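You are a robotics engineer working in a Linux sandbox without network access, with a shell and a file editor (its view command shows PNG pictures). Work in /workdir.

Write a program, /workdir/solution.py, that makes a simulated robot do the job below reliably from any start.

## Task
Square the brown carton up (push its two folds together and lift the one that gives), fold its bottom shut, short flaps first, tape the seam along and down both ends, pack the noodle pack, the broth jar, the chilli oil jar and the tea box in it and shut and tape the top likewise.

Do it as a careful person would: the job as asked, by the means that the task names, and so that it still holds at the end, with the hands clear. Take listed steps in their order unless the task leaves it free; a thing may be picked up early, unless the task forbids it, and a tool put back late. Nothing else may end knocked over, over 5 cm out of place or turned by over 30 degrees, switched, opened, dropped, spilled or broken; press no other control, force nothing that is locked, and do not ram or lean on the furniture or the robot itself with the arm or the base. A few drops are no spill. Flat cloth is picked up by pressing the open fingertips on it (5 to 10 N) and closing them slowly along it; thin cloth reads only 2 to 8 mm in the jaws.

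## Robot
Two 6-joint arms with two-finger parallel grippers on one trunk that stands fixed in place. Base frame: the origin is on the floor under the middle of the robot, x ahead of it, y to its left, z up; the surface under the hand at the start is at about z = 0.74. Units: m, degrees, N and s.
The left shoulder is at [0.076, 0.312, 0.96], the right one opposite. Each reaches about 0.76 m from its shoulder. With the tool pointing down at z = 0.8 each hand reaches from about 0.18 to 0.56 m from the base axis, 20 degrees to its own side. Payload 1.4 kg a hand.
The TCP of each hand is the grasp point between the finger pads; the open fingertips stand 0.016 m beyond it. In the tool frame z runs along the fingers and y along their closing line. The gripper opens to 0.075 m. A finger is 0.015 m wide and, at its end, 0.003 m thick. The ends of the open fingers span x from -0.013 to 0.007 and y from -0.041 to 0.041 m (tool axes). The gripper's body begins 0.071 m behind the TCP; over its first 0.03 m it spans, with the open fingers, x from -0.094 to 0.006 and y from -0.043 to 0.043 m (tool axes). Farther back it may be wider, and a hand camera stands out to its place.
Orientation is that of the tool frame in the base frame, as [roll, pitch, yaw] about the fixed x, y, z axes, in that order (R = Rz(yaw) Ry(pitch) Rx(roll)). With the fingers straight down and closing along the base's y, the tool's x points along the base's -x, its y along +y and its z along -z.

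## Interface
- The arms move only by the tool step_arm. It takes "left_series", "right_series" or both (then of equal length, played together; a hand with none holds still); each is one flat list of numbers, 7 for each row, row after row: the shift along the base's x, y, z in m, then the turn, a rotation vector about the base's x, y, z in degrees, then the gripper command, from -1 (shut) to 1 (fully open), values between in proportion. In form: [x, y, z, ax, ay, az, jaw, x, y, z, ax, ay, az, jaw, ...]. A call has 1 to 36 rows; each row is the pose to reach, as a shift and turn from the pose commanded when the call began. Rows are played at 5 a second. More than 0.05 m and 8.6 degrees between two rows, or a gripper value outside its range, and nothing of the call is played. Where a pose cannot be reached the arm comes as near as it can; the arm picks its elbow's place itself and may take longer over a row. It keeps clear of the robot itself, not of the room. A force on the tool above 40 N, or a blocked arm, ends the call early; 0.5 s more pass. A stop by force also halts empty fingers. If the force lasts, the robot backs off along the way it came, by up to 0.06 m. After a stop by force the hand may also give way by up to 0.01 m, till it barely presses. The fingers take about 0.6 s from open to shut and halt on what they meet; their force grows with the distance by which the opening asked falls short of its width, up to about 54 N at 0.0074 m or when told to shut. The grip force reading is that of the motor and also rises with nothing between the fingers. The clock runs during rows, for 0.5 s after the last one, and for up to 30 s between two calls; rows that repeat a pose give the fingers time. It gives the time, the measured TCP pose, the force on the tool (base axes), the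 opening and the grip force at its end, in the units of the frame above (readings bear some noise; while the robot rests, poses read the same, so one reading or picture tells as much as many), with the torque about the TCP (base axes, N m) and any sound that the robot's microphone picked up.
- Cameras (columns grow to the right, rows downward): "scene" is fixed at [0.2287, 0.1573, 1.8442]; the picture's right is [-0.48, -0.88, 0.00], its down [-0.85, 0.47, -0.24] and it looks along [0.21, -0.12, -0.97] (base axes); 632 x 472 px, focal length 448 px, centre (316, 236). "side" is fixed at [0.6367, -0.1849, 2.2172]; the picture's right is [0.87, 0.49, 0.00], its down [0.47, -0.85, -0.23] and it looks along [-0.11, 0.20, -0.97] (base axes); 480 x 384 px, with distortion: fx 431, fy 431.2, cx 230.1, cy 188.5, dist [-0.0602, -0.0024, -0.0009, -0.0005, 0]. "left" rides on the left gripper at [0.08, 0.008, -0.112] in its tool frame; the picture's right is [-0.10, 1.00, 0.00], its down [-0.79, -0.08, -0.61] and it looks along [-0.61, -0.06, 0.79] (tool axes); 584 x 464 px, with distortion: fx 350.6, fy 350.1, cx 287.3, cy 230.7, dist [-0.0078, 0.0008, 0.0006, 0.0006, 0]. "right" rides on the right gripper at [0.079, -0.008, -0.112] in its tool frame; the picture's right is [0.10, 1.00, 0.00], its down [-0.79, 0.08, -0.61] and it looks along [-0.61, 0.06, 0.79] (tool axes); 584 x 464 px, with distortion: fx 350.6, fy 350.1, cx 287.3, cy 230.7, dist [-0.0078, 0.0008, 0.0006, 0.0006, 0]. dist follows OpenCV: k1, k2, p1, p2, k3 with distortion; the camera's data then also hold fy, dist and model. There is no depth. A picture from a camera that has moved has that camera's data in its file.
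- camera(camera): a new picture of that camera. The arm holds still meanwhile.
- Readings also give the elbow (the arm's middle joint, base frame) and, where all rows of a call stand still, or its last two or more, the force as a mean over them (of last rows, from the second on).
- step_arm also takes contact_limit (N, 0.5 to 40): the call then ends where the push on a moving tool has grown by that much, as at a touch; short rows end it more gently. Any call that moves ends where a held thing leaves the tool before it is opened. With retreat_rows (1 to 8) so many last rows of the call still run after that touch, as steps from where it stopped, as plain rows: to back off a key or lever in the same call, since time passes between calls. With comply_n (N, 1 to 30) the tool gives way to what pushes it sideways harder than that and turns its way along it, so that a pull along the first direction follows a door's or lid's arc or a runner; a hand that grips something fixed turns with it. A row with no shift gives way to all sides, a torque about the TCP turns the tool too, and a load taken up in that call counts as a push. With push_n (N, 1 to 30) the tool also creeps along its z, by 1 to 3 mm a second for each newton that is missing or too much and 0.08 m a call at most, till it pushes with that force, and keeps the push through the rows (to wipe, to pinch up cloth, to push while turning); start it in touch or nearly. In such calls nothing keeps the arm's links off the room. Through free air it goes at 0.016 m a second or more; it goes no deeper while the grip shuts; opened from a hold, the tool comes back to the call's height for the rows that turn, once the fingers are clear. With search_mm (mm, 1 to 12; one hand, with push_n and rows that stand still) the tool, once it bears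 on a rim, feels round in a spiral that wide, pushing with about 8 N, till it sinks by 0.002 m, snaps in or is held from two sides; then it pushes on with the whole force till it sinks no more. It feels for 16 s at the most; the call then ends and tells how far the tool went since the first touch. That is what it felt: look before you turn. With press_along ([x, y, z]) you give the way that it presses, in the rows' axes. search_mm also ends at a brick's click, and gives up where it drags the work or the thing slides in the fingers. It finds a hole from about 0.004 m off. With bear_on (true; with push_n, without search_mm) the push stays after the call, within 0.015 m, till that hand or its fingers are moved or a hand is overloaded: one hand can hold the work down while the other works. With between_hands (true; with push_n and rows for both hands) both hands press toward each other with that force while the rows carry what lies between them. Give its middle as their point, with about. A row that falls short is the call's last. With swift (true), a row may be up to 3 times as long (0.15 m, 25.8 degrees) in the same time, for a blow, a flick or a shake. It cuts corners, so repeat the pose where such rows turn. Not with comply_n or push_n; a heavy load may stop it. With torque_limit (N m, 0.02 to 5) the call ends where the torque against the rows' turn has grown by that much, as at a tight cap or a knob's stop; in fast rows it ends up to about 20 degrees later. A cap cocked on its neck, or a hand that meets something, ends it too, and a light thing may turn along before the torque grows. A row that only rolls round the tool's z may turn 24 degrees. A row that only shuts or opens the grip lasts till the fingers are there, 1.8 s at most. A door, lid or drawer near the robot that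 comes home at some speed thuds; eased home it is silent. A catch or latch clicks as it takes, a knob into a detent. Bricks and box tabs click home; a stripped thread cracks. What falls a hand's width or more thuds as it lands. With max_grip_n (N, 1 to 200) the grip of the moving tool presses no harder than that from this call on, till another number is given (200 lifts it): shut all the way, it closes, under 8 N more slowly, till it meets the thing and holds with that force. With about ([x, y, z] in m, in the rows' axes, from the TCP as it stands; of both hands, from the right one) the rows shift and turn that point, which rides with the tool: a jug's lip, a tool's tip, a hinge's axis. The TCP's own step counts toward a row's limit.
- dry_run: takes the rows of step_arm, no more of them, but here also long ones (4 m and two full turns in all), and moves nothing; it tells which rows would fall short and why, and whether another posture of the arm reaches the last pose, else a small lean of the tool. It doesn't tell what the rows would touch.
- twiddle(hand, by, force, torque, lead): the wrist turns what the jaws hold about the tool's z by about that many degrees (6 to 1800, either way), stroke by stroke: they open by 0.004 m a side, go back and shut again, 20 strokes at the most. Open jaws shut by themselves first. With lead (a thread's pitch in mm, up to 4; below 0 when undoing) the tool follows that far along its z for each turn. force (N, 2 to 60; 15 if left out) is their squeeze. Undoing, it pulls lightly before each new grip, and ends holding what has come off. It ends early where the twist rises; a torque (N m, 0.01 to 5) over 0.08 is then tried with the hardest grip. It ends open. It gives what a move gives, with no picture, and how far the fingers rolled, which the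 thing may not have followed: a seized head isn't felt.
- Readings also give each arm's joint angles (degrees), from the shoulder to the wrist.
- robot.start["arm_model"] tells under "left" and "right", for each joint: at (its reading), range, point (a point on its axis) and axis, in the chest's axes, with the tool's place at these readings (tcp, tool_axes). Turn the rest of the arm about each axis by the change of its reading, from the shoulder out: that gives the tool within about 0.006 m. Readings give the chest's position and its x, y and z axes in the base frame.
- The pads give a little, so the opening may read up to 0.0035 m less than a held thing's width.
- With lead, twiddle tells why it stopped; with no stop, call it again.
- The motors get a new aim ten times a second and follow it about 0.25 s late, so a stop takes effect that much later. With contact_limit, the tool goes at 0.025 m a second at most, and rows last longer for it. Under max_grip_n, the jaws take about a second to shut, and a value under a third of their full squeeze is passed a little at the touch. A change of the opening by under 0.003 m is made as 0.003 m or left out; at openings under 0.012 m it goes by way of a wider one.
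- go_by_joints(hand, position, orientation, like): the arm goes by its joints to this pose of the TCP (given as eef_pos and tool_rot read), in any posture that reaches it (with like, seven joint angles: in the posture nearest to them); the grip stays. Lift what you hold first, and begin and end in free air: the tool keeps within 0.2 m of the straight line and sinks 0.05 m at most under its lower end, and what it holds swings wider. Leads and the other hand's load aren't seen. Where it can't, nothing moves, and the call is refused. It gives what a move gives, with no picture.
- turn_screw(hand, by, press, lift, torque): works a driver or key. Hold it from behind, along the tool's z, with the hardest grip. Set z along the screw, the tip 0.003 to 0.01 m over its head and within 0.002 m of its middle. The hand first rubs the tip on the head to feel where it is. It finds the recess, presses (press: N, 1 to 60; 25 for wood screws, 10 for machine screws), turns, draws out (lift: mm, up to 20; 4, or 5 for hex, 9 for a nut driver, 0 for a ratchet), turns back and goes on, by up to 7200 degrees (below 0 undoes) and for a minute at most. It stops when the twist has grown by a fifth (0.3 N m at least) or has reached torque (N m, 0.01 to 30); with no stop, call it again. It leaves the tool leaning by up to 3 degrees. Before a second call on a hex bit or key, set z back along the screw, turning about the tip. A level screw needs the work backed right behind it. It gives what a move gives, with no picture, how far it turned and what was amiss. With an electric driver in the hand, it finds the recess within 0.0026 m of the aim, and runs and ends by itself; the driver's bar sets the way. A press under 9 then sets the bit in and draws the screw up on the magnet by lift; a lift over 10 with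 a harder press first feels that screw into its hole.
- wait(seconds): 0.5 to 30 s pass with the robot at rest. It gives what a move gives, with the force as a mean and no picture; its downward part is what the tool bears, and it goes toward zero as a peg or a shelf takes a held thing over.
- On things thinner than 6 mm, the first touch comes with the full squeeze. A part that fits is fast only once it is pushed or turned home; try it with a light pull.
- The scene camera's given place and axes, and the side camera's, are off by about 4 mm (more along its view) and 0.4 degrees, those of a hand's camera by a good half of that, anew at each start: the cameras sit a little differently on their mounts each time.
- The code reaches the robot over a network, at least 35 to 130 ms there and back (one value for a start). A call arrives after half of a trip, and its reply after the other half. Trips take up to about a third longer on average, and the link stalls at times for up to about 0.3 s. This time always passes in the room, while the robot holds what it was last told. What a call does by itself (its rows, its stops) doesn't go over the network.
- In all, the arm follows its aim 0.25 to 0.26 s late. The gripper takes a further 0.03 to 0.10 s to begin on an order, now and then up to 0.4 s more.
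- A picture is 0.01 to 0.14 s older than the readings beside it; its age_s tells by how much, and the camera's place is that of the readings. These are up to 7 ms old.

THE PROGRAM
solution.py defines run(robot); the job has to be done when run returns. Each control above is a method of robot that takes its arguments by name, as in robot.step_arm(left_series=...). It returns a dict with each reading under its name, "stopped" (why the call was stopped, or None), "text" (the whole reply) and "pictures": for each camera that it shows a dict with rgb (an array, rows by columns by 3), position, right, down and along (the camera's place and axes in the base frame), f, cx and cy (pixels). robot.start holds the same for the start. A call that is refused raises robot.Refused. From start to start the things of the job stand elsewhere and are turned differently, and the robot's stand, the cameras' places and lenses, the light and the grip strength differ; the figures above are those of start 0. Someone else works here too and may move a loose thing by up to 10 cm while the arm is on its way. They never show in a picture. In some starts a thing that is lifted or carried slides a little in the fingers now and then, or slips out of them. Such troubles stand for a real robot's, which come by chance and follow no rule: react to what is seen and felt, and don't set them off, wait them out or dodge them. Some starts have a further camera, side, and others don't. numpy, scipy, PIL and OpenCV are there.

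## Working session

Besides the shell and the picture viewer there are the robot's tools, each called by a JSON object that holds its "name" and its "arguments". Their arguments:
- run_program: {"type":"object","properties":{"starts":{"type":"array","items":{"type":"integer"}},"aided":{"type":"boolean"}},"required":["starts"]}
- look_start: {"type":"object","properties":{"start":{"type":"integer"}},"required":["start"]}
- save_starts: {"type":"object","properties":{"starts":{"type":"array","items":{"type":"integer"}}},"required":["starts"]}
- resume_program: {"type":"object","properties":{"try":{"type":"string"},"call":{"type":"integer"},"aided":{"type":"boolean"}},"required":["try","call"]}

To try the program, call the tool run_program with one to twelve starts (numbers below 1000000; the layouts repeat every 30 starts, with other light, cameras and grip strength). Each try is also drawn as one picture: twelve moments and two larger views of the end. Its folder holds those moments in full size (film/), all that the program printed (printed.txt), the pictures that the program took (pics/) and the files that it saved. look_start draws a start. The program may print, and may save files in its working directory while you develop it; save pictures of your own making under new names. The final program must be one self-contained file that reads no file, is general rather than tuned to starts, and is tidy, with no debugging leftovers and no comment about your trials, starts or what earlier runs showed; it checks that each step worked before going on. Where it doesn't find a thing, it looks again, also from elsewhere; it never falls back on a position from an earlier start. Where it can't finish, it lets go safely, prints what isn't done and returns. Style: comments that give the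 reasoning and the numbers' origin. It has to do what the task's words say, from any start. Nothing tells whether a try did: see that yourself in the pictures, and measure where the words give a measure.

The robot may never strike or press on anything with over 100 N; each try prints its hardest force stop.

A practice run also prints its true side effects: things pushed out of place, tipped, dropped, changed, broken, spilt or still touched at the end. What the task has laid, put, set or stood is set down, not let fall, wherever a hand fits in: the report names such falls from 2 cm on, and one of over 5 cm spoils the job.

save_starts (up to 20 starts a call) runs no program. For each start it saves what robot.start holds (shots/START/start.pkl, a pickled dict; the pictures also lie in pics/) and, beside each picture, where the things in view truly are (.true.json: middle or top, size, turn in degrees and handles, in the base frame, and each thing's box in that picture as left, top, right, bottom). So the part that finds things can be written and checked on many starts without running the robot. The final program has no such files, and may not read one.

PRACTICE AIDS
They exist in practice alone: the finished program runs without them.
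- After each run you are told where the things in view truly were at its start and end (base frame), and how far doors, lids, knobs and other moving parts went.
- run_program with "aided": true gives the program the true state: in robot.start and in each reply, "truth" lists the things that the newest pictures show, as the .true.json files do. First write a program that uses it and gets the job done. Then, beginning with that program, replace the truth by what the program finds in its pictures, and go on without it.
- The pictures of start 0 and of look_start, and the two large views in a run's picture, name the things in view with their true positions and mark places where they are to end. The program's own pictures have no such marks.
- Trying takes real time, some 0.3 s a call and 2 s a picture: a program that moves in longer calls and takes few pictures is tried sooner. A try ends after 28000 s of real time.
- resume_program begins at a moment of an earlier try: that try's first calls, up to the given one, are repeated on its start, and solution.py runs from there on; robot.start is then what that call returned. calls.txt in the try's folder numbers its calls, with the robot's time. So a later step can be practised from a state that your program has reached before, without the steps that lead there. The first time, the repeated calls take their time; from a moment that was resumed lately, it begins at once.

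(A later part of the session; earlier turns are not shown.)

```bash
cd /workdir; cat src/a_geom.py src/b_motion.py; cat src/dev.py
```

```text
import itertools

import cv2
import numpy as np
from scipy.optimize import least_squares
from scipy.spatial import ConvexHull
from scipy.spatial.distance import cdist
from scipy.spatial.transform import Rotation

# ---------------------------------------------------------------- geometry

X, Y, Z = np.eye(3)
SIDE = {'left': 1.0, 'right': -1.0}


def vec(*a):
    return np.array(a, float)


def norm(v):
    return float(np.linalg.norm(v))


def unit(v):
    return np.asarray(v, float) / norm(v)


def cross(a, b):
    return np.array([a[1] * b[2] - a[2] * b[1], a[2] * b[0] - a[0] * b[2], a[0] * b[1] - a[1] * b[0]])


def level(p, z=0.0):
    """The point above or below p at height z."""
    return vec(p[0], p[1], z)


def turn(v):
    """Rotation matrix of a rotation vector in degrees."""
    return cv2.Rodrigues(np.radians(np.asarray(v, float)))[0]


def turn_of(R):
    """Rotation vector, in degrees, of a rotation matrix."""
    return Rotation.from_matrix(R).as_rotvec(degrees=True)


def Rx(a):
    c, s = np.cos(np.radians(a)), np.sin(np.radians(a))
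    return np.array([[1, 0, 0], [0, c, -s], [0, s, c]])


def Ry(a):
    c, s = np.cos(np.radians(a)), np.sin(np.radians(a))
    return np.array([[c, 0, s], [0, 1, 0], [-s, 0, c]])


def Rz(a):
    c, s = np.cos(np.radians(a)), np.sin(np.radians(a))
    return np.array([[c, -s, 0], [s, c, 0], [0, 0, 1]])


def sind(a):
    return np.sin(np.radians(a))


def cosd(a):
    return np.cos(np.radians(a))


def heading(v):
    return float(np.degrees(np.arctan2(v[1], v[0])))


def wrap(a, period=360):
    return (a + period / 2) % period - period / 2


def tool(fingers, camera):
    """Tool axes with the fingers along one vector and the camera's side toward another."""
    z = unit(fingers)
    x = unit(np.asarray(camera, float) - np.dot(camera, z) * z)
    return np.column_stack([x, cross(z, x), z])


DOWN = tool(-Z, -X)

# ---------------------------------------------------------------- the arm

# Link lengths and ranges as robot.start['arm_model'] gives them, without its fixed third joint.
RANGE = vec([-148, 173], [-88, 118], [2, 175], [-88, 88], [2, 178], [-118, 118])
# Paths keep 2 degrees from the joints' ends, and the elbow from stretching out (13.8 degrees).
LIMITS = (np.maximum(RANGE[:, 0] + 2, vec(-180, -180, 24, -180, -180, -180)), RANGE[:, 1] - 2)
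UPPER, FORE, FORE_RISE, WRIST = 0.264, 0.245, 0.06, 0.074
HAND = vec(0.044, 0, 0.1663)        # the TCP from the wrist's centre, tool axes
TIP = vec(0, 0, 0.016)              # the fingertips from the TCP
TCP = vec(0, 0, 0)
# The joints act as springs (N m/rad: reported force over the lag behind the command) and
# stick by dry friction (degrees of lag with which a joint comes to rest in free air).
SPRING = vec(80, 80, 80, 10, 10, 10)
STICK = vec(0.3, 1.0, 0.75, 0.65, 0.7, 0.55)


def mount(side):
    return vec(0.06, 0.3 * SIDE[side], 0.96)


def links(side, q):
    """A point on each joint's axis, the axes, and the TCP's place and axes."""
    s = SIDE[side]
    R = Rz(-s * q[0])
    across = R[:, 1]
    shoulder = mount(side) + 0.02 * R[:, 0]
    R = R @ Ry(q[1])
    elbow = shoulder + UPPER * R[:, 2]
    R = R @ Ry(q[2] - 90)
    wrist = elbow + R @ (FORE, 0, FORE_RISE)
    R = R @ Ry(q[3])
    centre, yaw_axis = wrist + WRIST * R[:, 0], s * R[:, 2]
    R = R @ Rz(s * (q[4] - 90)) @ Rx(-s * q[5]) @ Ry(90)
    points = np.array([mount(side), shoulder, elbow, wrist, centre, centre])
    axes = np.array([-s * Z, across, across, across, yaw_axis, -s * R[:, 2]])
    return points, axes, centre + R @ HAND, R


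def fk(side, q):
    return links(side, q)[2:]


def ik(side, p, R):
    """Joint angles for a TCP pose (elbow up), or None beyond the arm's length."""
    s = SIDE[side]
    centre = p - R @ HAND - mount(side)
    swing = heading(centre)
    M = Rz(-swing) @ R @ Ry(-90)
    pitch = np.degrees(np.arctan2(-M[2, 0], M[0, 0]))
    yaw = np.degrees(np.arcsin(np.clip(M[1, 0], -1, 1)))
    roll = np.degrees(np.arctan2(-M[1, 2], M[1, 1]))
    r = np.hypot(centre[0], centre[1]) - 0.02 - WRIST * cosd(pitch)
    z = centre[2] + WRIST * sind(pitch)
    fore = np.hypot(FORE, FORE_RISE)
    c = (r * r + z * z - UPPER ** 2 - fore ** 2) / (2 * UPPER * fore)
    if abs(c) > 1:
        return None
    bend = np.arccos(c)
    q2 = np.degrees(np.arctan2(r, z) - np.arctan2(fore * np.sin(bend), UPPER + fore * c))
    q3 = np.degrees(bend + np.arctan2(FORE_RISE, FORE))
    return vec(-s * swing, q2, q3, wrap(pitch - q2 - q3 + 90), 90 + s * yaw, -s * roll)


def slack(q):
    """Degrees that joint angles keep from the joints' ends and from the stretched elbow."""
    if q is None:
        return -90.0
    return float(min((q - RANGE[:, 0]).min(), (RANGE[:, 1] - q).min(), q[2] - 22))


def jacobian(side, q, point):
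    """How a point of the tool moves with each joint (m/rad)."""
    points, axes, p, R = links(side, q)
    return np.cross(axes, p + R @ point - points).T

# How far an arm may be off its readings (one standard deviation): the joints' zeros (degrees),
# the shoulder's place (mm) and tilt, the camera's place (mm) and tilt, and the wrist's flex.
ARM_SPREAD = vec(0.7, 0.7, 0.7, 3, 3, 3, 10, 4, 4, 0.5, 0.5, 0.5, 3, 3, 3, 0.3, 0.3, 0.3, 0.7)
FLEX = 0.7                          # degrees for each N m on a wrist joint that no encoder sees
HAND_WEIGHT = (7.0, vec(-0.04, 0, -0.11))


def joint_error(side, q, error, load):
    """True joint angles less the read ones."""
    points, axes, p, R = links(side, q)
    lever = sum(weight * (p + R @ where - points[3:]) for weight, where in (HAND_WEIGHT, load))
    torque = lever[:, 0] * axes[3:, 1] - lever[:, 1] * axes[3:, 0]
    return error[:6] + np.concatenate([(0, 0, 0), (FLEX + error[18]) * torque])


def true_pose(side, q, error, load):
    """Where the TCP really is at read joint angles."""
    p, R = fk(side, q + joint_error(side, q, error, load))
    tilt = turn(error[9:12])
    return mount(side) + error[6:9] / 1000 + tilt @ (p - mount(side)), tilt @ R



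# ---------------------------------------------------------------- moving


class Stuck(Exception):
    """A step cannot be done."""


class Lost(Stuck):
    """A thing is not where, or not as, it should be."""


class Slipped(Stuck):
    """A hand has lost what it held."""


class Hand:
    """One arm: where it is meant to be, and what is commanded to get it there.

    Joint angles are kept as the robot reads them, places as they truly are. The command leads
    the wanted angles by the friction's lag and by the bend that the wanted push needs, so a path
    is given as places and forces of a working point of the tool.
    """

    def __init__(self, rig, side):
        self.rig, self.side, self.sign = rig, side, SIDE[side]
        self.error = np.zeros(len(ARM_SPREAD))
        self.jaw = opening(self.width)
        self.point = TIP
        self.load = (0.0, TCP)      # the weight held, and where in the tool's axes it hangs
        self.held = None
        self.adopt()

    def adopt(self):
        """Take the measured pose as the commanded one, as the robot does after a stop."""
        self.cmd, self.q = self.read, self.measured
        self.lead, self.sag, self.push = np.zeros(6), np.zeros(6), np.zeros(3)

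    def droop(self, q):
        """Degrees by which the load bends the joints."""
        return np.degrees(self.load[0] * jacobian(self.side, q, self.load[1])[2] / SPRING)

    def pose(self, q):
        return true_pose(self.side, q, self.error, self.load)

    def solve(self, p, R):
        """Read joint angles that truly bring the TCP to a pose, or None."""
        back = turn(-self.error[9:12])
        base = mount(self.side)
        q = ik(self.side, base + back @ (p - base - self.error[6:9] / 1000), back @ R)
        return None if q is None else q - joint_error(self.side, q - self.error[:6], self.error, self.load)

    @property
    def read(self):
        r = self.rig.reading
        R = Rotation.from_euler('xyz', r[self.side + '_tool_rot'], degrees=True).as_matrix()
        return np.array(r[self.side + '_eef_pos'], float), R

    @property
    def measured(self):
        """Joint angles from the pose's reading, which is finer than their own."""
        q = ik(self.side, *self.read)
        return np.delete(self.rig.reading[self.side + '_joint angles'], 2) if q is None else q

    @property
    def tcp(self):
        return self.pose(self.measured)

    @property
    def at(self):
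        """Measured place of the working point."""
        p, R = self.tcp
        return p + R @ self.point

    @property
    def aim(self):
        """Wanted place of the working point."""
        p, R = self.pose(self.q)
        return p + R @ self.point

    @property
    def R(self):
        return self.pose(self.q)[1]

    @property
    def width(self):
        return self.rig.reading[self.side + '_width']

    @property
    def holds(self):
        """Whether the jaws, told to shut, are kept apart by something."""
        return self.width > 0.012

    @property
    def force(self):
        """What the working point pushes with, from the joints' bend."""
        q = self.measured
        torque = SPRING * np.radians(ik(self.side, *self.cmd) - q - self.lead - self.droop(q))
        return np.linalg.lstsq(jacobian(self.side, q, self.point).T, torque, rcond=None)[0]

    def joints(self, p, R):
        """Joint angles that bring the working point to p; at the edge of reach the tool leans."""
        q = self.solve(p - R @ self.point, R)
        if q is not None and (LIMITS[0] <= q).all() and (q <= LIMITS[1]).all():
            return q

        def miss(q):
            there, axes = self.pose(q)
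            return np.r_[5000 * (there + axes @ self.point - p), turn_of(axes @ R.T)]
        first = np.clip(self.q if q is None else q, LIMITS[0] + 0.1, LIMITS[1] - 0.1)
        fit = least_squares(miss, first, bounds=LIMITS, xtol=1e-5)
        if norm(fit.fun) > 40:
            raise Stuck(f'the {self.side} arm does not reach {np.round(p, 3)}')
        return fit.x

    def path(self, *stops):
        """A function of time giving (joints, push, jaw) along the stops, and its duration."""
        legs, q, p, R, push, jaw = [], self.q, self.aim, self.R, self.push, self.jaw
        for s in stops:
            if s.q is None:
                p1, R1 = p if s.p is None else s.p, R if s.R is None else s.R
                swing = None
            else:
                p1, R1 = self.pose(s.q)
                p1 = p1 + R1 @ self.point
                swing = (self.joints(p, R) if q is None else q, s.q)
            push1 = push if s.push is None else np.asarray(s.push, float)
            jaw = jaw if s.jaw is None else s.jaw
            rv = turn_of(R1 @ R.T)
            time = s.time or max(0.2, norm(p1 - p) / s.speed, norm(rv) / s.spin,
                                 norm(push1 - push) / 15)
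            legs.append((time, p, p1, R, rv, push, push1, jaw, swing))
            q, p, R, push = s.q, p1, R1, push1

        def sample(t):
            for leg in legs:
                if t <= leg[0] + 1e-6 or leg is legs[-1]:
                    break
                t -= leg[0]
            time, p0, p1, R0, rv, f0, f1, jaw, swing = leg
            k = min(1.0, t / time)
            if swing:
                q = swing[0] + k * (swing[1] - swing[0])
            else:
                q = self.joints(p0 + k * (p1 - p0), turn(k * rv) @ R0)
            return q, f0 + k * (f1 - f0), jaw
        return sample, sum(leg[0] for leg in legs)

    def command(self, q, push, lead, sag):
        bend = np.degrees(jacobian(self.side, q, self.point).T @ push / SPRING)
        q = np.clip(q + bend + lead + sag, RANGE[:, 0] + 0.7, RANGE[:, 1] - 0.7)
        return fk(self.side, q)

    def rows(self, samples):
        """States (joints, push, jaw, lead, sag, commanded pose) for the samples of a path."""
        out, last, lead = [], self.q, self.lead
        missing = self.sag - self.droop(self.q)         # a new load is taken up over a few rows
        for q, push, jaw in samples:
            lead = np.clip(lead + 4 * (q - last), -np.maximum(STICK, -lead), np.maximum(STICK, lead))
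            missing = missing * max(0.0, 1 - 3 / (abs(missing).sum() + 1e-9))
            sag = self.droop(q) + missing
            out.append((q, push, jaw, lead, sag, self.command(q, push, lead, sag)))
            last = q
        return out

    def go(self, *stops, **how):
        return self.rig.go({self: stops}, **how)


class To:
    """A stop on a path: a pose, or joint angles to swing to; what is left out stays as it was."""

    def __init__(self, p=None, R=None, push=None, jaw=None, speed=0.15, spin=35, time=None, q=None):
        self.p, self.R, self.push, self.jaw, self.q = p, R, push, jaw, q
        self.speed, self.spin, self.time = speed, spin, time


def opening(width):
    """The jaw command for an opening in m."""
    return float(np.clip(width / 0.0375 - 1, -1, 1))


class Rig:
    """The robot with its two hands."""

    def __init__(self, robot):
        self.robot, self.reading = robot, robot.start
        self.hands = self.left, self.right = Hand(self, 'left'), Hand(self, 'right')
        self.heard = ''             # the replies to the last path, which name its sounds

    def go(self, paths, rest=0.2, **options):
        """Play the hands' paths together; False if the robot stopped them."""
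        plans = {h: h.path(*stops) for h, stops in paths.items()}
        duration = max(t for _, t in plans.values())
        count = int(np.ceil(duration * 5 - 1e-6))
        for _ in range(8):
            times = duration * np.arange(1, count + 1) / count
            rows = {h: h.rows([f(t) for t in times]) for h, (f, _) in plans.items()}
            excess = max(self.longest_step(h, r) for h, r in rows.items())
            if excess <= 1:
                break
            count = int(np.ceil(count * min(excess * 1.05, 2)))
        else:
            raise Stuck('a path is too abrupt for the arm')
        still = int(round(rest * 5))
        return self.play({h: r + r[-1:] * still for h, r in rows.items()}, **options)

    @staticmethod
    def longest_step(hand, rows):
        """The longest step between rows, as a share of what the robot takes (0.05 m, 8.6 degrees)."""
        poses = [hand.cmd] + [r[-1] for r in rows]
        return max(max(norm(b[0] - a[0]) / 0.048, norm(turn_of(b[1] @ a[1].T)) / 8.2)
                   for a, b in zip(poses, poses[1:]))

    def play(self, rows, **options):
        total = len(next(iter(rows.values())))
        first, self.heard = 0, ''
        while first < total:
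            # A call's turns count from its start, so it must not turn by half a circle or more.
            last = min(first + 36, total)
            while any(norm(turn_of(r[i][-1][1] @ h.cmd[1].T)) > 150
                      for h, r in rows.items() for i in range(first, last)):
                last -= 1
            series = {}
            for h, r in rows.items():
                p0, R0 = h.cmd
                series[h.side + '_series'] = [
                    float(x) for _, _, jaw, _, _, (p, R) in r[first:last]
                    for x in (*(p - p0), *turn_of(R @ R0.T), jaw)]
                h.q, h.push, h.jaw, h.lead, h.sag, h.cmd = r[last - 1]
            self.reading = self.robot.step_arm(**series, **options)
            self.heard += self.reading['text']
            if self.reading['stopped'] or 'out of reach' in self.reading['text']:
                for h in rows:
                    h.adopt()
                return False
            first = last
        return True

    def settle(self, *hands, within=0.002, tries=3):
        """In free air: nudge each joint that friction left short until the point is in place."""
        for _ in range(tries):
            rows = {}
            for h in hands:
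                if norm(h.at - h.aim) > within:
                    miss = h.q - h.measured
                    same_way = miss * h.lead > 0
                    lead = np.where(same_way, h.lead + miss, np.sign(miss) * STICK * 0.9)
                    lead = np.clip(np.where(abs(miss) > 0.12, lead, h.lead), -3, 3)
                    rows[h] = [(h.q, h.push, h.jaw, lead, h.sag, h.command(h.q, h.push, lead, h.sag))] * 2
            if not rows or not self.play(rows):
                return

    def wait(self, seconds):
        self.reading = self.robot.wait(seconds=seconds)



# ---- development only
import pickle, sys, os, time, io
np.set_printoptions(precision=3, suppress=True, linewidth=200)
QUIET=['out of reach']
class Spy:
    """Logs every call; counts calls so that checkpoints can be resumed."""
    def __init__(s, robot, n0=0):
        s._r = robot; s.start = robot.start; s.Refused = robot.Refused; s.n = n0; s.log = []; s.truth = robot.start.get('truth', []); s.clock = 0; s.rd=robot.start; s.known={}
    def __getattr__(s, name):
        f = getattr(s._r, name)
        def call(**k):
            r = f(**k); s.n += 1; s.truth = r.get('truth', []); s.clock = r.get('clock', s.clock)
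            if r['stopped']: print(f'  ({s.n}) STOP', r['stopped'][:150])
            for line in r['text'].split('\n'):
                if any(w in line for w in QUIET): print(f'  ({s.n})', line.replace('approached as far as the arm can','')[:170])
            e = {a: b for a, b in r.items() if a not in ('pictures',)}
            if name == 'camera':
                p = r['pictures'][k['camera']]
                cv2.imwrite(f"c{s.n:04d}_{k['camera']}.jpg", p['rgb'][:, :, ::-1], [1, 97, cv2.IMWRITE_JPEG_SAMPLING_FACTOR, 0x111111])
                e['cam'] = {a: b for a, b in p.items() if a != 'rgb'}; e['scene']=freeze(SCENE[0])
            s.known.update({t['name']:t for t in s.truth})
            s.log.append((s.n, name, k, e))
            return r
        return call
    def dump(s):
        pickle.dump(s.log, open('log.pkl', 'wb'))
SCENE=[None]
def freeze(sc):
    T=[sc.carton,sc.gun]+sc.goods
    return pickle.dumps(dict(hands={h.side:{k:(v if k!='held' else v and v.name) for k,v in h.__dict__.items() if k!='rig'} for h in sc.hands},
        cams={n:{k:v for k,v in c.__dict__.items() if k!='hand'} for n,c in sc.cameras.items()},
        things={t.name:{k:v for k,v in t.__dict__.items() if k not in('shape','colours','dots','size','weight','period','spread')} for t in T}, known=[t.name for t in sc.known],
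        reading={k:v for k,v in sc.rig.reading.items() if k not in('pictures','truth','text','arm_model')}, extra={k:v for k,v in sc.__dict__.items() if k in getattr(sc,'KEEP',())}))
def thaw(spy,b):
    d=pickle.loads(b); spy.start={**d['reading'],**spy.start,'pictures':{}}; sc=Scene(spy); T={t.name:t for t in [sc.carton,sc.gun]+sc.goods}
    for h in sc.hands: h.__dict__.update(d['hands'][h.side]); h.held=T.get(h.held)
    for n,c in d['cams'].items():
        k=Camera.__new__(Camera); k.__dict__.update(c); k.hand=getattr(sc.rig,n,None); sc.cameras[n]=k
        if k.hand: k.error=k.hand.error
    sc.fixed=[c for c in sc.cameras.values() if not c.hand]
    for n,t in d['things'].items(): T[n].__dict__.update(t)
    sc.known=[T[n] for n in d['known']]; sc.__dict__.update(d['extra']); return sc
def checkpoint(name, extra=None):
    sc=SCENE[0]; pickle.dump((sc.rig.robot.n, freeze(sc), extra), open(f'ck_{name}.pkl', 'wb'))
    print(f'== {name} call {sc.rig.robot.n} t={sc.rig.robot.clock:.0f} cpu={time.process_time():.0f}')
def begin(robot):
    ck=None
    if 'RESUME' in globals():
        key=lambda r:np.r_[r['left_eef_pos'],r['right_eef_pos']]; C=[pickle.loads(bytes.fromhex(x)) for x in RESUME]
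        ck=min(C,key=lambda c:norm(key(pickle.loads(c[1])['reading'])-key(robot.start))) if 'left_eef_pos' in robot.start else C[0]
    spy = Spy(robot, ck[0] if ck else 0)
    SCENE[0]=thaw(spy,ck[1]) if ck else Scene(spy)
    return SCENE[0], (ck[2] if ck else None)
def truth(cam=None):
    r=SCENE[0].rig.robot
    if cam: r.camera(camera=cam)
    return {t['name'].replace('brown carton ', ''): t for t in r.truth}
def show(tag, *hands):
    sc=SCENE[0]; o = f'({sc.rig.robot.n}) {tag}'
    for h in hands or sc.hands:
        o += f" |{h.side[0]} {np.round(h.at, 3)} e{np.round((h.at - h.aim) * 1000).astype(int)} F{np.round(h.force, 1)}"
        if h.width > 0.001 and h.jaw < opening(h.width) - 0.03: o += f' w{h.width}'
    print(o)
def flaps():
    t=truth(); return ' '.join(f"{''.join(w[0] for w in k.split())}={v['now']:.0f}" for k,v in sorted(t.items()) if 'now' in v and abs(v['now'])>2.5)
def errors(*things):
    sc=SCENE[0]; K=sc.rig.robot.known; o=''
    for t in things or sc.known:
        tr=K.get({'tape gun':'red tape gun','carton':'brown carton inside'}.get(t.name,t.name))
        if not tr: o+=f' {t.name[:3]} ?'; continue
        c=np.array(tr.get('centre',tr.get('top')))
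        if t is sc.carton and t.posture=='lying': u=Rz(tr['yaw'])@X; c=c+.039*cross(Z,u)+.07*cosd(t.state[SHEAR])*u
        o+=f" {t.name[:3]} {np.round(t.state[:2]-1000*c[:2]).astype(int)}"+(f"{wrap(t.yaw-tr['yaw'],t.period):.0f}" if t.period else '')
    return o
SLACK=[]
_j=Hand.joints
def _joints(self,p,R):
    SLACK.append((round(slack(self.solve(p-R@self.point,R))),self.side[0],self.rig.robot.n)); return _j(self,p,R)
Hand.joints=_joints
def slacks(lim=3):
    o={}
    for s,h,n in SLACK:
        if s<lim: o[(n,h)]=min(s,o.get((n,h),99))
    if o: print('slack',' '.join(f'{n}{h}:{s}' for (n,h),s in o.items()))
def run(robot):
    sc, extra = begin(robot)
    try: main(sc, extra)
    except Exception as e:
        import traceback; print(f'({sc.rig.robot.n})',''.join(traceback.format_exception(e)[-4:])[-600:])
    finally: sc.rig.robot.dump(); slacks()
def cstate():
    sc=SCENE[0]; c=sc.carton; r=sc.rig.robot; t={k.replace('brown carton ',''):v for k,v in r.known.items()}; n=truth()
    o=f'({r.n}) {c.posture} {np.round(c.state).astype(int).tolist()}'
    for k,v in n.items():
        if 'wall' in k and 'now' in v: o+=f" shear {180-v['now'] if 'back' in k else v['now']:.0f}"; break
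    i=n.get('inside')
    if i: o+=f" in {i['top']} {i['yaw']}"
    return o+' '+' '.join(f"{''.join(w[0] for w in k.split()[:2])}={v['now']:.0f}" for k,v in sorted(n.items()) if 'flap' in k and abs(v['now'])>2.5)
_w=globals().get('watch')
def watch(sc,**k):
    f=_w(sc,**k); print(cstate(),f'sup {f.support:.2f} n{f.count} d{np.round(f.doubt[:4],1)}'); return f
```

```bash
cd /workdir; cat src/c_shapes.py; cat src/f_scene.py; cat dev/strad.py dev/sim.py dev/lib.py
```

```text
# ---------------------------------------------------------------- shapes

TABLE = 0.74
CORNERS = np.array(list(itertools.product((-0.5, 0.5), repeat=3)))


def slab(centre, a, b, c):
    """The corners of a box with edges a, b and c."""
    return centre + CORNERS @ np.array([a, b, c])


def block(x, y, z):
    """The corners of a box between pairs of coordinates."""
    return np.array(list(itertools.product(x, y, z)), float)


def drum(x, y, z, diameter):
    """The corners of an upright 16-sided prism between a pair of heights."""
    r = diameter / 2 * 1.013        # gives the polygon the circle's area
    return np.array([[x + r * cosd(a), y + r * sind(a), h] for a in np.arange(16) * 22.5 for h in z])


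def placed(parts, p, R):
    return [p + part @ R.T for part in parts]


def dots(parts, step):
    """Points all over convex parts, about a step apart, for clearances."""
    found = {}
    for part in parts:
        pairs = np.array(list(itertools.combinations(part, 2)))
        count = int(np.linalg.norm(pairs[:, 1] - pairs[:, 0], axis=1).max() / step) + 2
        for t in np.linspace(0, 1, count)[1:-1]:
            for p in pairs[:, 0] + t * (pairs[:, 1] - pairs[:, 0]):
                found.setdefault(tuple(np.round(p / step)), p)
    return np.vstack([*parts, *found.values()])


def gripper(width):
    """The hand's convex parts in the tool's axes: the fingers' four, its body, motor and camera.

    Tips and body are as the robot's description gives them; the fingers' taper, the motor and
    the camera's stalk are as the pictures show them.
    """
    parts = []
    for s in (-1, 1):
        def cut(z, back, thick):
            return block((back, 0.007), (s * width / 2, s * (width / 2 + thick)), (z,))
        middle = cut(-0.022, -0.045, 0.015)
        parts += [np.vstack([cut(0.016, -0.013, 0.003), middle]),
                  np.vstack([middle, cut(-0.055, -0.094, 0.034), cut(-0.068, -0.094, 0.034)])]
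    return parts + [block((-0.094, 0.006), (-0.043, 0.043), (-0.09, -0.06)),
                    block((-0.074, -0.014), (-0.03, 0.03), (-0.19, -0.09)),
                    block((-0.02, 0.08), (-0.012, 0.012), (-0.134, -0.118)),
                    block((0.07, 0.108), (-0.022, 0.022), (-0.14, -0.104))]


def limbs(side, q):
    """Balls (centres and radii) that cover the arm from the shoulder to the wrist."""
    points, axes, _, R = links(side, q)
    _, shoulder, elbow, wrist, centre, _ = points
    fore = unit(wrist - elbow)
    rise = elbow + 0.06 * fore + 0.045 * cross(fore, axes[2])       # the forearm is cranked
    chain = [(shoulder, elbow, 6, 0.05), (elbow, rise, 2, 0.05), (rise, wrist, 7, 0.04),
             (wrist, centre, 2, 0.045), (centre - 0.05 * axes[4], centre + 0.05 * axes[4], 3, 0.04)]
    centres = np.vstack([np.linspace(a, b, n) for a, b, n, _ in chain])
    return centres, np.concatenate([np.full(n, r) for _, _, n, r in chain])


# ---------------------------------------------------------------- the things

# Colours against the grey table, as log(red/green), log(green/blue) and log brightness.
COLOUR = dict(table=(0, 0, -0.15), card=(0.24, 0.32, -0.3), cream=(0.12, 0.16, 0.2),
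              gold=(0.2, 0.85, -0.2), brown=(0.45, 0.55, -0.9), red=(1.0, 0.1, -0.8),
              black=(0, 0, -1.5), green=(-0.3, 0.24, -0.7), orange=(0.43, 0.62, -0.3),
              glare=(0, 0, 0.6))
# Gloss pales a colour and shade deepens it; these shades go by the same names.
SHADES = list(COLOUR.items()) + [('green', (-0.12, 0.08, 0.1)), ('orange', (0.35, 0.5, 0)),
                                 ('red', (0.6, 0.05, -0.2))]


class Thing:
    """A rigid thing of convex parts. Its state is its place on the table (mm) and its heading."""

    def __init__(self, name, shape, size, period, weight):
        self.name, self.size, self.period, self.weight = name, vec(*size), period, weight
        self.shape = [part for part, _ in shape]        # about the middle of the thing
        self.colours = [colour for _, colour in shape]
        self.rest = np.eye(3)                           # which side is up
        self.state = None
        self.spread = vec(40, 40, 20 * bool(period))    # what a fit may change of the state
        self.dots = dots(self.shape, 0.025) if shape else None
        self.grip = None                                # its pose in the hand that holds it

    @property
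    def height(self):
        return abs(self.rest[2]) @ self.size

    def pose(self, state=None):
        x, y, yaw = (self.state if state is None else state)[:3]
        return vec(x / 1000, y / 1000, TABLE + self.height / 2), Rz(yaw) @ self.rest

    def parts(self, state=None):
        return placed(self.shape, *self.pose(state))

    @property
    def centre(self):
        return self.pose()[0]

    @property
    def yaw(self):
        return self.state[2]

    def put(self, p, yaw):
        self.state = np.r_[1000 * p[:2], yaw, self.state[3:] if self.state is not None else []]


def packet(name, size, colour, period, weight):
    return Thing(name, [(CORNERS * size, colour)], size, period, weight)


def jar(name, diameter, height, glass, lid, weight):
    neck = height / 2 - 0.014
    shape = [(drum(0, 0, (0.003 - height / 2, neck - 0.003), diameter), glass),   # its foot is clear
             (drum(0, 0, (neck, height / 2), diameter * 0.89), lid)]
    return Thing(name, shape, (diameter, diameter, height), 0, weight)


def tape_gun():
    """The gun as it lies on its side plate: x toward its nose, the roller on the -y side."""
    shape = [(drum(0.038, 0.009, (-0.024, 0.024), 0.107), 'orange'),
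             (drum(0.038, 0.009, (0.024, 0.026), 0.075), 'red'),
             (block((-0.153, -0.033), (-0.0284, -0.0064), (-0.018, 0.018)), 'red'),
             (drum(0.141, -0.05, (-0.026, 0.026), 0.022), None),
             (block((0.07, 0.145), (-0.055, 0.0), (-0.029, 0.024)), None),
             (block((-0.055, 0.145), (-0.05, 0.03), (-0.029, -0.026)), None)]
    return Thing('tape gun', shape, (0.307, 0.125, 0.058), 360, 4.3)


LONG, SHORT, FLAP, CARD = 0.22, 0.14, 0.07, 0.004
HINGE = (0.0455, 0.0415)            # of a long and a short flap, from the middle of the walls
HALF = (0.072, 0.112)               # of a long and a short wall, from the middle of the carton
SHEAR, BOTTOM, TOP = 3, 4, 8        # where the carton's state has its walls' angle and its flaps
# The tube's axis points from its bottom to its top; lying, that is its frame's y.
POSTURE = {'lying': np.eye(3), 'bottom up': Rx(-90), 'upright': Rx(90)}


class Carton(Thing):
    """Four walls with a flap at each end, going round long, short, long, short.

    After place and heading its state holds the angle between the walls (0 is flat, 90 square)
    and the flaps' angles (0 is in line with the wall, 90 shut). Its place is the tube's middle.
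    """

    def __init__(self):
        super().__init__('carton', [], (LONG, SHORT, 0), 360, 0.8)
        self.colours = ['card'] * 12
        self.posture = 'lying'
        self.state = np.r_[450, 0, -90, 2, np.zeros(8)]
        self.spread = np.r_[40, 40, 20, np.zeros(9)]

    def local(self, state):
        up = vec(cosd(state[SHEAR]), 0, sind(state[SHEAR]))
        inward = vec(-up[2], 0, up[0])
        walls = [(-SHORT / 2 * up - CARD / 2 * Z, X, Z), (LONG / 2 * X - CARD / 2 * inward, up, inward),
                 (SHORT / 2 * up + CARD / 2 * Z, X, -Z), (-LONG / 2 * X + CARD / 2 * inward, up, -inward)]
        parts = []
        for i, (middle, along, inside) in enumerate(walls):
            length, hinge = (LONG, SHORT)[i % 2], HINGE[i % 2]
            parts.append(slab(middle, length * along, 2 * hinge * Y, CARD * inside))
            for end, angle in ((-Y, state[BOTTOM + i]), (Y, state[TOP + i])):
                out = end * cosd(angle) + inside * sind(angle)
                parts.append(slab(middle + hinge * end + FLAP / 2 * out, (length - 0.006) * along,
                                  FLAP * out, CARD * cross(along, out)))
        return np.array(parts)

    def pose(self, state=None):
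        state = self.state if state is None else state
        R = Rz(state[2]) @ POSTURE[self.posture]
        return vec(state[0] / 1000, state[1] / 1000, TABLE - (self.local(state) @ R[2]).min()), R

    def parts(self, state=None):
        state = self.state if state is None else state
        parts = self.local(state) @ (Rz(state[2]) @ POSTURE[self.posture]).T
        return list(parts + vec(state[0] / 1000, state[1] / 1000, TABLE - parts[..., 2].min()))

    @property
    def height(self):
        return 2 * (self.centre[2] - TABLE)


# ---------------------------------------------------------------- the scene


class Scene:
    """The things on the table, the cameras that find them, and the arms' ways between them."""

    def __init__(self, robot):
        self.rig = Rig(robot)
        self.hands = self.left, self.right = self.rig.hands
        self.cameras = {name: Camera(name, picture, getattr(self.rig, name, None))
                        for name, picture in robot.start['pictures'].items()}
        self.fixed = [c for c in self.cameras.values() if not c.hand]
        self.carton, self.gun = Carton(), tape_gun()
        self.goods = [packet('noodle pack', (0.115, 0.05, 0.042), 'cream', 180, 0.8),
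                      jar('broth jar', 0.052, 0.066, 'brown', 'gold', 1.2),
                      jar('chilli oil jar', 0.044, 0.058, 'red', 'black', 0.9),
                      packet('tea box', (0.048, 0.048, 0.06), 'green', 90, 0.5)]
        self.known = []             # the things whose place is known
        self.sides = [-0.55, 0.55]  # no wall is nearer than the robot's stand needs
        self.rng = np.random.default_rng(0)

    def parts(self, *but):
        return [p for t in self.known if t not in but and t.grip is None for p in t.parts()]

    def other(self, hand):
        return self.right if hand is self.left else self.left

    def room(self, hand, *but, alone=False, back=0.66):
        return Room(hand, self.parts(*but), None if alone else self.other(hand), self.sides, back)

    def note(self, thing, state):
        """Take in where a thing was found. The table reaches on beyond it."""
        thing.state = state
        self.known += [] if thing in self.known else [thing]
        y = np.vstack(thing.parts())[:, 1]
        self.sides = [min(self.sides[0], y.min() - 0.07), max(self.sides[1], y.max() + 0.07)]

    # ---- travelling

    def travel(self, goals, jaw=None, but=(), **options):
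        """Swing hands through free air to joint angles, together if they keep to their sides."""
        def stops(hand, route):
            widths = [] if jaw is None else [To(jaw=jaw, time=0.2)]
            # The arm cuts corners, so it halts at each.
            return widths + [s for q in route for s in (To(q=q, speed=0.22, spin=60), To(q=q, time=0.2))]

        def plan(hand, alone=False):
            width = max(hand.width, 0 if jaw is None else (jaw + 1) * 0.0375)
            return self.room(hand, *but, alone=alone, **options).route(hand.q, goals[hand], width)

        def inmost(hand, route):
            swept = [q for a, b in zip([hand.q] + route, route) for q in np.linspace(a, b, 5)]
            return min((hand.sign * p[:, 1] - r).min() for p, r in (body(hand, q, hand.width) for q in swept))
        for _ in range(2 * len(goals)):
            routes = {h: plan(h, True) for h in goals} if len(goals) == 2 else {}
            if not routes or None in routes.values() or sum(inmost(h, r) for h, r in routes.items()) < 0.05:
                routes = next(({h: r} for h, r in ((h, plan(h)) for h in goals) if r), None)
            if not routes:
                raise Stuck(f'there is no clear way for the {next(iter(goals)).side} arm')
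            starts = {h: h.q for h in routes}
            done = self.rig.go({h: stops(h, r) for h, r in routes.items()})
            if any(h.held and not h.holds for h in routes):
                raise Slipped
            if done:
                goals = {h: q for h, q in goals.items() if h not in routes}
            elif self.rig.reading['stopped']:
                self.rig.go({h: [To(q=h.q + (q - h.q) * min(1, 0.04 / (stride(q, h.q) + 1e-6)))] for h, q in starts.items()})
                break
            if not goals:
                return
        raise Stuck('something is in the way of an arm')

    def reach(self, poses, **options):
        """Bring hands' working points to poses through free air."""
        self.travel({h: h.joints(*pose) for h, pose in poses.items()}, **options)
        self.rig.settle(*poses)

    def rest(self, *hands, **options):
        self.travel({h: resting(h) for h in hands or self.hands}, **options)

    # ---- looking

    def shoot(self, camera, thing=None):
        picture = self.rig.robot.camera(camera=camera.name)['pictures'][camera.name]
        view = View(camera, self.hands, camera.joints(picture) if camera.hand else None)
        view.hide(self.parts())
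        view.develop(picture['rgb'])
        view.hide(self.parts(thing))
        return view

    def glance(self, thing, count=2):
        """Pictures from the cameras that should show the most of a thing's outline."""
        shares = {}
        for camera in self.cameras.values():
            view = View(camera, self.hands)
            view.hide(self.parts(thing))
            shares[camera] = view.worth(thing)
        best = sorted(shares, key=shares.get, reverse=True)[:count]
        return [self.shoot(c, thing) for c in best if c is best[0] or shares[c] > 0.3 * shares[best[0]]]

    def peek(self, hand, target, thing, distances):
        """A picture of a place from a hand's camera that is brought there, or None."""
        options = viewpoints(self.room(hand), target, distances, 12, self.rng)
        for q in sorted(options, key=lambda q: stride(q, hand.q))[:4]:
            try:
                self.travel({hand: q})
            except Stuck:
                continue
            return self.shoot(self.cameras[hand.side], thing)
        return None

    def follow(self, thing, views, spread):
        """The best fit at a thing's last place or within the 10 cm that someone may move it."""
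        fit = Fit(thing, views, thing.state, spread)
        if fit.good and fit.support > 0.8:
            return fit
        yaws = thing.yaw + np.arange(-45, 46, 7.5) if thing.period else [0]
        score, state = search(thing, views, thing.state, 0.13, yaws)
        moved = Fit(thing, views, state, spread)
        return moved if score > 0.2 and moved.good and (moved.count > fit.count or not fit.good) else fit

    def discover(self, thing, views):
        """The best fit of a thing anywhere on the table, or None."""
        best, merit = None, 0.15
        for view in views:
            view.hide(self.parts(thing))
        for place in blobs(thing, views, 5):
            state = np.r_[1000 * place, 0 if thing.state is None else thing.state[2:]]
            centre = thing.pose(state)[0]
            near = sorted((v for v in views if v.shows(centre)), key=lambda v: -v.worth(thing, state))[:3]
            if not near:
                continue
            _, state = search(thing, near, state, 0.02 + 0.4 * thing.size[0], np.arange(0, thing.period or 1, 15))
            score, state = search(thing, near, state, 0.03, state[2] + np.arange(-10, 11, 5) * bool(thing.period))
            if score > merit:
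                fit = Fit(thing, near, state, thing.spread)
                if fit.good and score * fit.support > merit:
                    best, merit = fit, score * fit.support
        return best

    def locate(self, thing, spread=None, free=()):
        """See where a thing is now; if need be, the free hands go and look. Gives the fit."""
        spread = thing.spread if spread is None else spread
        views = self.glance(thing)
        for attempt in range(4):
            fit = self.follow(thing, views, spread)
            if fit.good:
                thing.state = fit.state
                return fit
            if not free:
                break
            hand = sorted(free, key=lambda h: -h.sign * thing.centre[1])[attempt // 2 % len(free)]
            view = self.peek(hand, thing.centre, thing, (0.26 + thing.size[0] / 2, 0.45))
            views = ([view] if view else []) + [self.shoot(c, thing) for c in self.fixed[:1]]
        raise Lost(f'the {thing.name} is not to be seen')

    def find(self, things, views, free):
        """Look for things all over the table: in given views, then with the free hands' cameras."""
        places = [vec(x, y, TABLE) for x, y in ((0.5, -0.38), (0.5, 0.33), (0.48, 0), (0.68, -0.2),
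                                                (0.68, 0.2), (0.33, -0.3), (0.33, 0.3), (0.55, -0.5))]
        self.known = [t for t in self.known if t not in things]
        while True:
            for thing in things:
                fit = thing not in self.known and self.discover(thing, views)
                if fit:
                    self.note(thing, fit.state)
            missing = [t.name for t in things if t not in self.known]
            if not missing:
                return
            if not places:
                raise Stuck('not found: ' + ', '.join(missing))
            place = min(places, key=lambda p: sum(v.shows(p) for v in views))
            places = [p for p in places if p is not place]
            view = self.peek(max(free, key=lambda h: h.sign * place[1]), place, None, (0.35, 0.5))
            views = views + [self.shoot(c) for c in self.fixed[:1]] + ([view] if view else [])

    def survey(self):
        """Find the flat carton, calibrate arms and cameras on it, then find the other things."""
        carton = self.carton
        self.rest(jaw=1)
        for _ in range(3):
            views = [self.shoot(c) for c in self.fixed]
            self.find([carton], views, self.hands)
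            self.orient(views)
            for thing in [self.gun] + self.goods:       # known things are left out of its outline
                fit = thing not in self.known and self.discover(thing, views)
                if fit:
                    self.note(thing, fit.state)
            for view in views:
                view.hide(self.parts(carton))
            before = Fit(carton, views, carton.state, carton.spread)
            for hand in self.hands:
                views += self.circle(hand)
            after = self.follow(carton, [self.shoot(c, carton) for c in self.fixed], carton.spread)
            if before.good and norm(after.state[:3] - before.state[:3]) > 4:
                continue                                # someone moved it meanwhile
            shares = calibrate(carton, views)
            if np.median(shares) > 0.6:
                self.orient(views)
                self.find([self.gun] + self.goods, views + [self.shoot(c) for c in self.fixed], self.hands)
                return
        raise Stuck('the cameras do not agree on where the carton is')

    def circle(self, hand, count=8):
        """Pictures of the carton from arm postures that differ as much as they can."""
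        options = np.array(viewpoints(self.room(hand), self.carton.centre, (0.3, 0.5), 150, self.rng))
        chosen, views = [hand.q], []
        for _ in range(count):
            apart = cdist(options / options.std(0), np.array(chosen) / options.std(0)).min(1)
            chosen.append(options[apart.argmax()])
        chosen = chosen[1:]
        while chosen:
            q = chosen.pop(int(np.argmin([stride(q, hand.q) for q in chosen])))
            try:
                self.travel({hand: q})
            except Stuck:
                continue
            views.append(self.shoot(self.cameras[hand.side], self.carton))
        self.rest(hand)
        return views

    def orient(self, views):
        """The flat carton's outline fits either way round; the dark slots between its flaps tell."""
        def darkness(state):
            p, R = self.carton.pose(state)
            # The upper layer is a short wall and then a long one; its slots lie between them.
            slots = block(((SHORT - LONG) / 2,), np.r_[-0.105:-0.05:12j, 0.05:0.105:12j], (CARD,))
            depths = []
            for view in views:
                at = view.pixels(p + (slots[:, None] + np.linspace(-0.016, 0.016, 17)[:, None] * X) @ R.T)
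                columns, rows = np.moveaxis(np.round(at[view.inside(at).all(1)]).astype(int), -1, 0)
                light = view.colour[rows, columns, 2][(view.hidden[rows, columns] == 0).all(1)]
                depths += list(np.median(light, 1) - light.min(1))
            return np.mean(depths) if depths else 0
        self.carton.state = max((self.carton.state + np.r_[0, 0, a, np.zeros(9)] for a in (0, 180)), key=darkness)
        self.carton.state[2] = wrap(self.carton.yaw + 90) - 90


exec(open('/workdir/dev/lib.py').read())
d,T=shot(0); sc=Scene(Fake(d)); L,R=sc.hands
# frame: x=l (across), y=s (along), z above short hinge plane; long hinge at (.072,.004)
def ori(psi,tau,rho): return leaning(Rz(psi)@Y,tau)@Rz(rho)
def evalp(Rt,A,w,C=vec(.35,0,.829)):
    c=Rt[:,1]*np.sign(Rt[0,1]+.3*Rt[2,1]); p=A+c*w/2-Rt@TIP
    G=gripper(w); sB=1 if c@Rt[:,1]>0 else 0
    PB=dots(G[2*sB:2*sB+2],.003)@Rt.T+p; PA=dots(G[2*(1-sB):2*(1-sB)+2],.003)@Rt.T+p; PH=dots(G[4:],.006)@Rt.T+p
    def far(P):
        m=(abs(P[:,1])<.107); r=np.hypot(.072-P[:,0],P[:,2]-.004); m&=(r<.07)&(P[:,2]>-.01); th=np.degrees(np.arctan2(.072-P[:,0],P[:,2]-.004)); return th[m],r[m],P[m]
    th,r,P=far(np.vstack([PB,PH]))
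    o=f'B th {th.max()+2:3.0f} r {r[th.argmax()]*1e3:2.0f} s {P[th.argmax(),1]*1e3:3.0f}' if len(th) else 'B none'
    th,r,P=far(PA); o+=f' | A th>={th.min():3.0f}' if len(th) else ' | A free  '
    P=np.vstack([PA,PB,PH]); m=(abs(P[:,1])<.107)&(P[:,2]<.074); o+=f' near {1e3*(P[m,0].min()+.07):3.0f}'
    m=(abs(P[:,1]-.112)<.004)&(abs(P[:,0])<.074); o+=f' wall {1e3*P[m,2].min() if m.any() else 99:3.0f}'
    m=(P[:,1]<.112)&(P[:,1]>.045)&(abs(P[:,0])<.067); o+=f' short {np.degrees(np.arctan2(.112-P[m,1],P[m,2]-.002)).max():3.0f}'
    o+=f' table {1e3*(P[:,2].min()+.089):3.0f} slack {slack(L.solve(p+C,Rt)):3.0f} smin {1e3*P[:,1].min():.0f}'
    return o
if __name__=='__main__':
  for psi,tau,rho in ((0,55,-55),(0,55,55),(30,50,30),(30,50,-30),(45,50,-40),(60,50,-50)):
    Rt=ori(psi,tau,rho); print(psi,tau,rho,'closing',np.round(Rt[:,1],2),'cam',np.round(Rt[:,0],2))
    if Rt[0,1]*Rt[2,1]<0: continue
    for l in (.055,.04,.025,.01,-.005): print('  ',l,evalp(Rt,vec(l,.078,0),.075))
# ideal offline robot: catches planning/reach errors. usage: exec after lib; sc=ideal(ckof(...))
exec(open('/workdir/dev/lib.py').read())
CLOCK=[0]; LOW={}
def _play(self,rows,**o):
    r=dict(self.reading); CLOCK[0]+=.5+.2*len(next(iter(rows.values())))
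    who=[f for f in __import__('traceback').extract_stack() if '/src/' in f.filename and 'b_motion' not in f.filename][-1]
    for h,rr in rows.items():
        k=(who.name,who.lineno,h.side[0]); LOW[k]=min(LOW.get(k,99),min(slack(x[0]) for x in rr))
        h.q,h.push,h.jaw,h.lead,h.sag,h.cmd=rr[-1]; p,R=fk(h.side,h.q)
        r[h.side+'_eef_pos']=p; r[h.side+'_tool_rot']=Rotation.from_matrix(R).as_euler('xyz',degrees=True)
        w=(h.jaw+1)*.0375; r[h.side+'_width']=max(w,WIDTH.get(h.side,0)) if h.jaw<-.9 else w
    r['stopped']=None; r['text']=''; self.reading=r; self.heard=' rip snap'; return True
WIDTH={}
Rig.play=_play; Rig.wait=lambda s,seconds:CLOCK.__setitem__(0,CLOCK[0]+seconds)
class _F: good=True; support=1
def _fol(self,t,*a,**k): f=_F(); f.state=t.state; return f
Scene.follow=_fol; Scene.locate=_fol; Scene.shoot=lambda *a,**k:None
_pick=pick
def pick(sc,h,t,pose,g):
    WIDTH[h.side]=g.width; return _pick(sc,h,t,pose,g)
_fl=forget_load
def forget_load(h): WIDTH.pop(h.side,0); _fl(h)
_route=Room.route
def route(self,a,b,w):
    r=_route(self,a,b,w)
    if r is None: print('no route',self.hand.side,'gaps',np.round(self.gaps(a,w)*1000),np.round(self.gaps(b,w)*1000),'alone' if self.other is None else '',np.round(a),np.round(b))
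    return r
Room.route=route
def report(lim=5): print('t',round(CLOCK[0]),{k:round(v) for k,v in LOW.items() if v<lim})
def why(room,q,w):
    P,r=body(room.hand,q,w); o=[]
    for i,s in enumerate(room.solids):
        g=(P@s.planes[:,:3].T+s.planes[:,3]).max(1)-r
        if g.min()<.012: k=g.argmin(); p,R=room.hand.pose(q); o.append(f"{['platform','pole','shL','shR','leaflet','wallR','wallL'][i] if i<7 else i-7}:{g.min()*1000:.0f}@{np.round(R.T@(P[k]-p)*1000).astype(int)}")
    return ' '.join(o)
def route(self,a,b,w):
    r=_route(self,a,b,w)
    if r is None and self.other is not None: print('no route',self.hand.side,'from',np.round(self.gaps(a,w)*1000),why(self,a,w),'to',np.round(self.gaps(b,w)*1000),why(self,b,w))
    return r
Room.route=route
import glob,pickle,json,sys,time
for _f in sorted(glob.glob('/workdir/src/[a-z]_*.py')): exec(compile(open(_f).read(),_f,'exec'))
np.set_printoptions(precision=3, suppress=True, linewidth=200)
class Fake:
    def __init__(s,start): s.start=start
def shot(s):
    d=pickle.load(open(f'/workdir/shots/{s}/start.pkl','rb')); T={}
    for f in glob.glob(f'/workdir/shots/{s}/pics/*.true.json'):
        for t in json.load(open(f))['things']: T[t['name']]=t
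    return d,T
def draw(v,rgb,things=(),k=1,reach=.004):
    im=cv2.resize((255*(rgb[:,:,::-1]/255.)**.7).astype(np.uint8),None,fx=k,fy=k,interpolation=cv2.INTER_CUBIC); h=cv2.resize(v.hidden,None,fx=k,fy=k,interpolation=0)>0; im[h]=im[h]*.7+(70,0,0)
    for t in things:
        for p in v.outline(t)[1]: cv2.circle(im,tuple(np.round((p+.5)*k-.5).astype(int).tolist()),1,(0,255,0),-1)
        for p in v.match(t,t.state,reach)[1]: im[int((p[1]+.5)*k),int((p[0]+.5)*k)]=(0,0,255)
    return im
def sheet(ims,c,name='m'):
    H=max(i.shape[0] for i in ims);W=max(i.shape[1] for i in ims)
    ims=[np.pad(i,((0,H-i.shape[0]),(0,W-i.shape[1]),(0,0))) for i in ims]
    while len(ims)%c: ims.append(ims[0]*0)
    cv2.imwrite(f'/workdir/dev/img/{name}.png',np.vstack([np.hstack(ims[i:i+c]) for i in range(0,len(ims),c)]))
_d=open('/workdir/src/dev.py').read(); exec(_d[_d.index('def freeze'):_d.index('def checkpoint')])
def logof(run): return pickle.load(open(glob.glob(f'/workdir/runs/{run}')[0]+'/log.pkl','rb'))
def ckof(run,name):
    n,b,x=pickle.load(open(f'/workdir/runs/{run}/ck_{name}.pkl','rb')); return thaw(Fake({}),b)
def replay(run,n,cal=None):
    """scene as it was when picture n was taken, the view, the rgb and the truth"""
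    e=[e for k,name,a,e in logof(run) if k==n][0]; f=glob.glob(f'/workdir/runs/{run}/c{n:04d}_*.jpg')[0]; name=f.split('_')[-1][:-4]
    sc=thaw(Fake({}),e['scene']); rgb=cv2.imread(f)[:,:,::-1]
    if cal:
        for k,c in sc.cameras.items(): c.error[:]=cal.cameras[k].error; c.white=cal.cameras[k].white
    c=sc.cameras[name]; v=View(c,sc.hands,c.joints(e['cam']) if c.hand else None).develop(rgb)
    return sc,v,rgb,{t['name']:t for t in e.get('truth',[])}
def pics(run): return [k for k,name,a,e in logof(run) if name=='camera']
def crop(v,im,t,r,K,size=230):
    r=int(v.scale(t.centre)*r); c=v.pixels(t.centre).astype(int)
    return cv2.resize(np.pad(im,((r*K,r*K),(r*K,r*K),(0,0)))[c[1]*K:(c[1]+2*r)*K,c[0]*K:(c[0]+2*r)*K],(size,size),interpolation=cv2.INTER_AREA)
```

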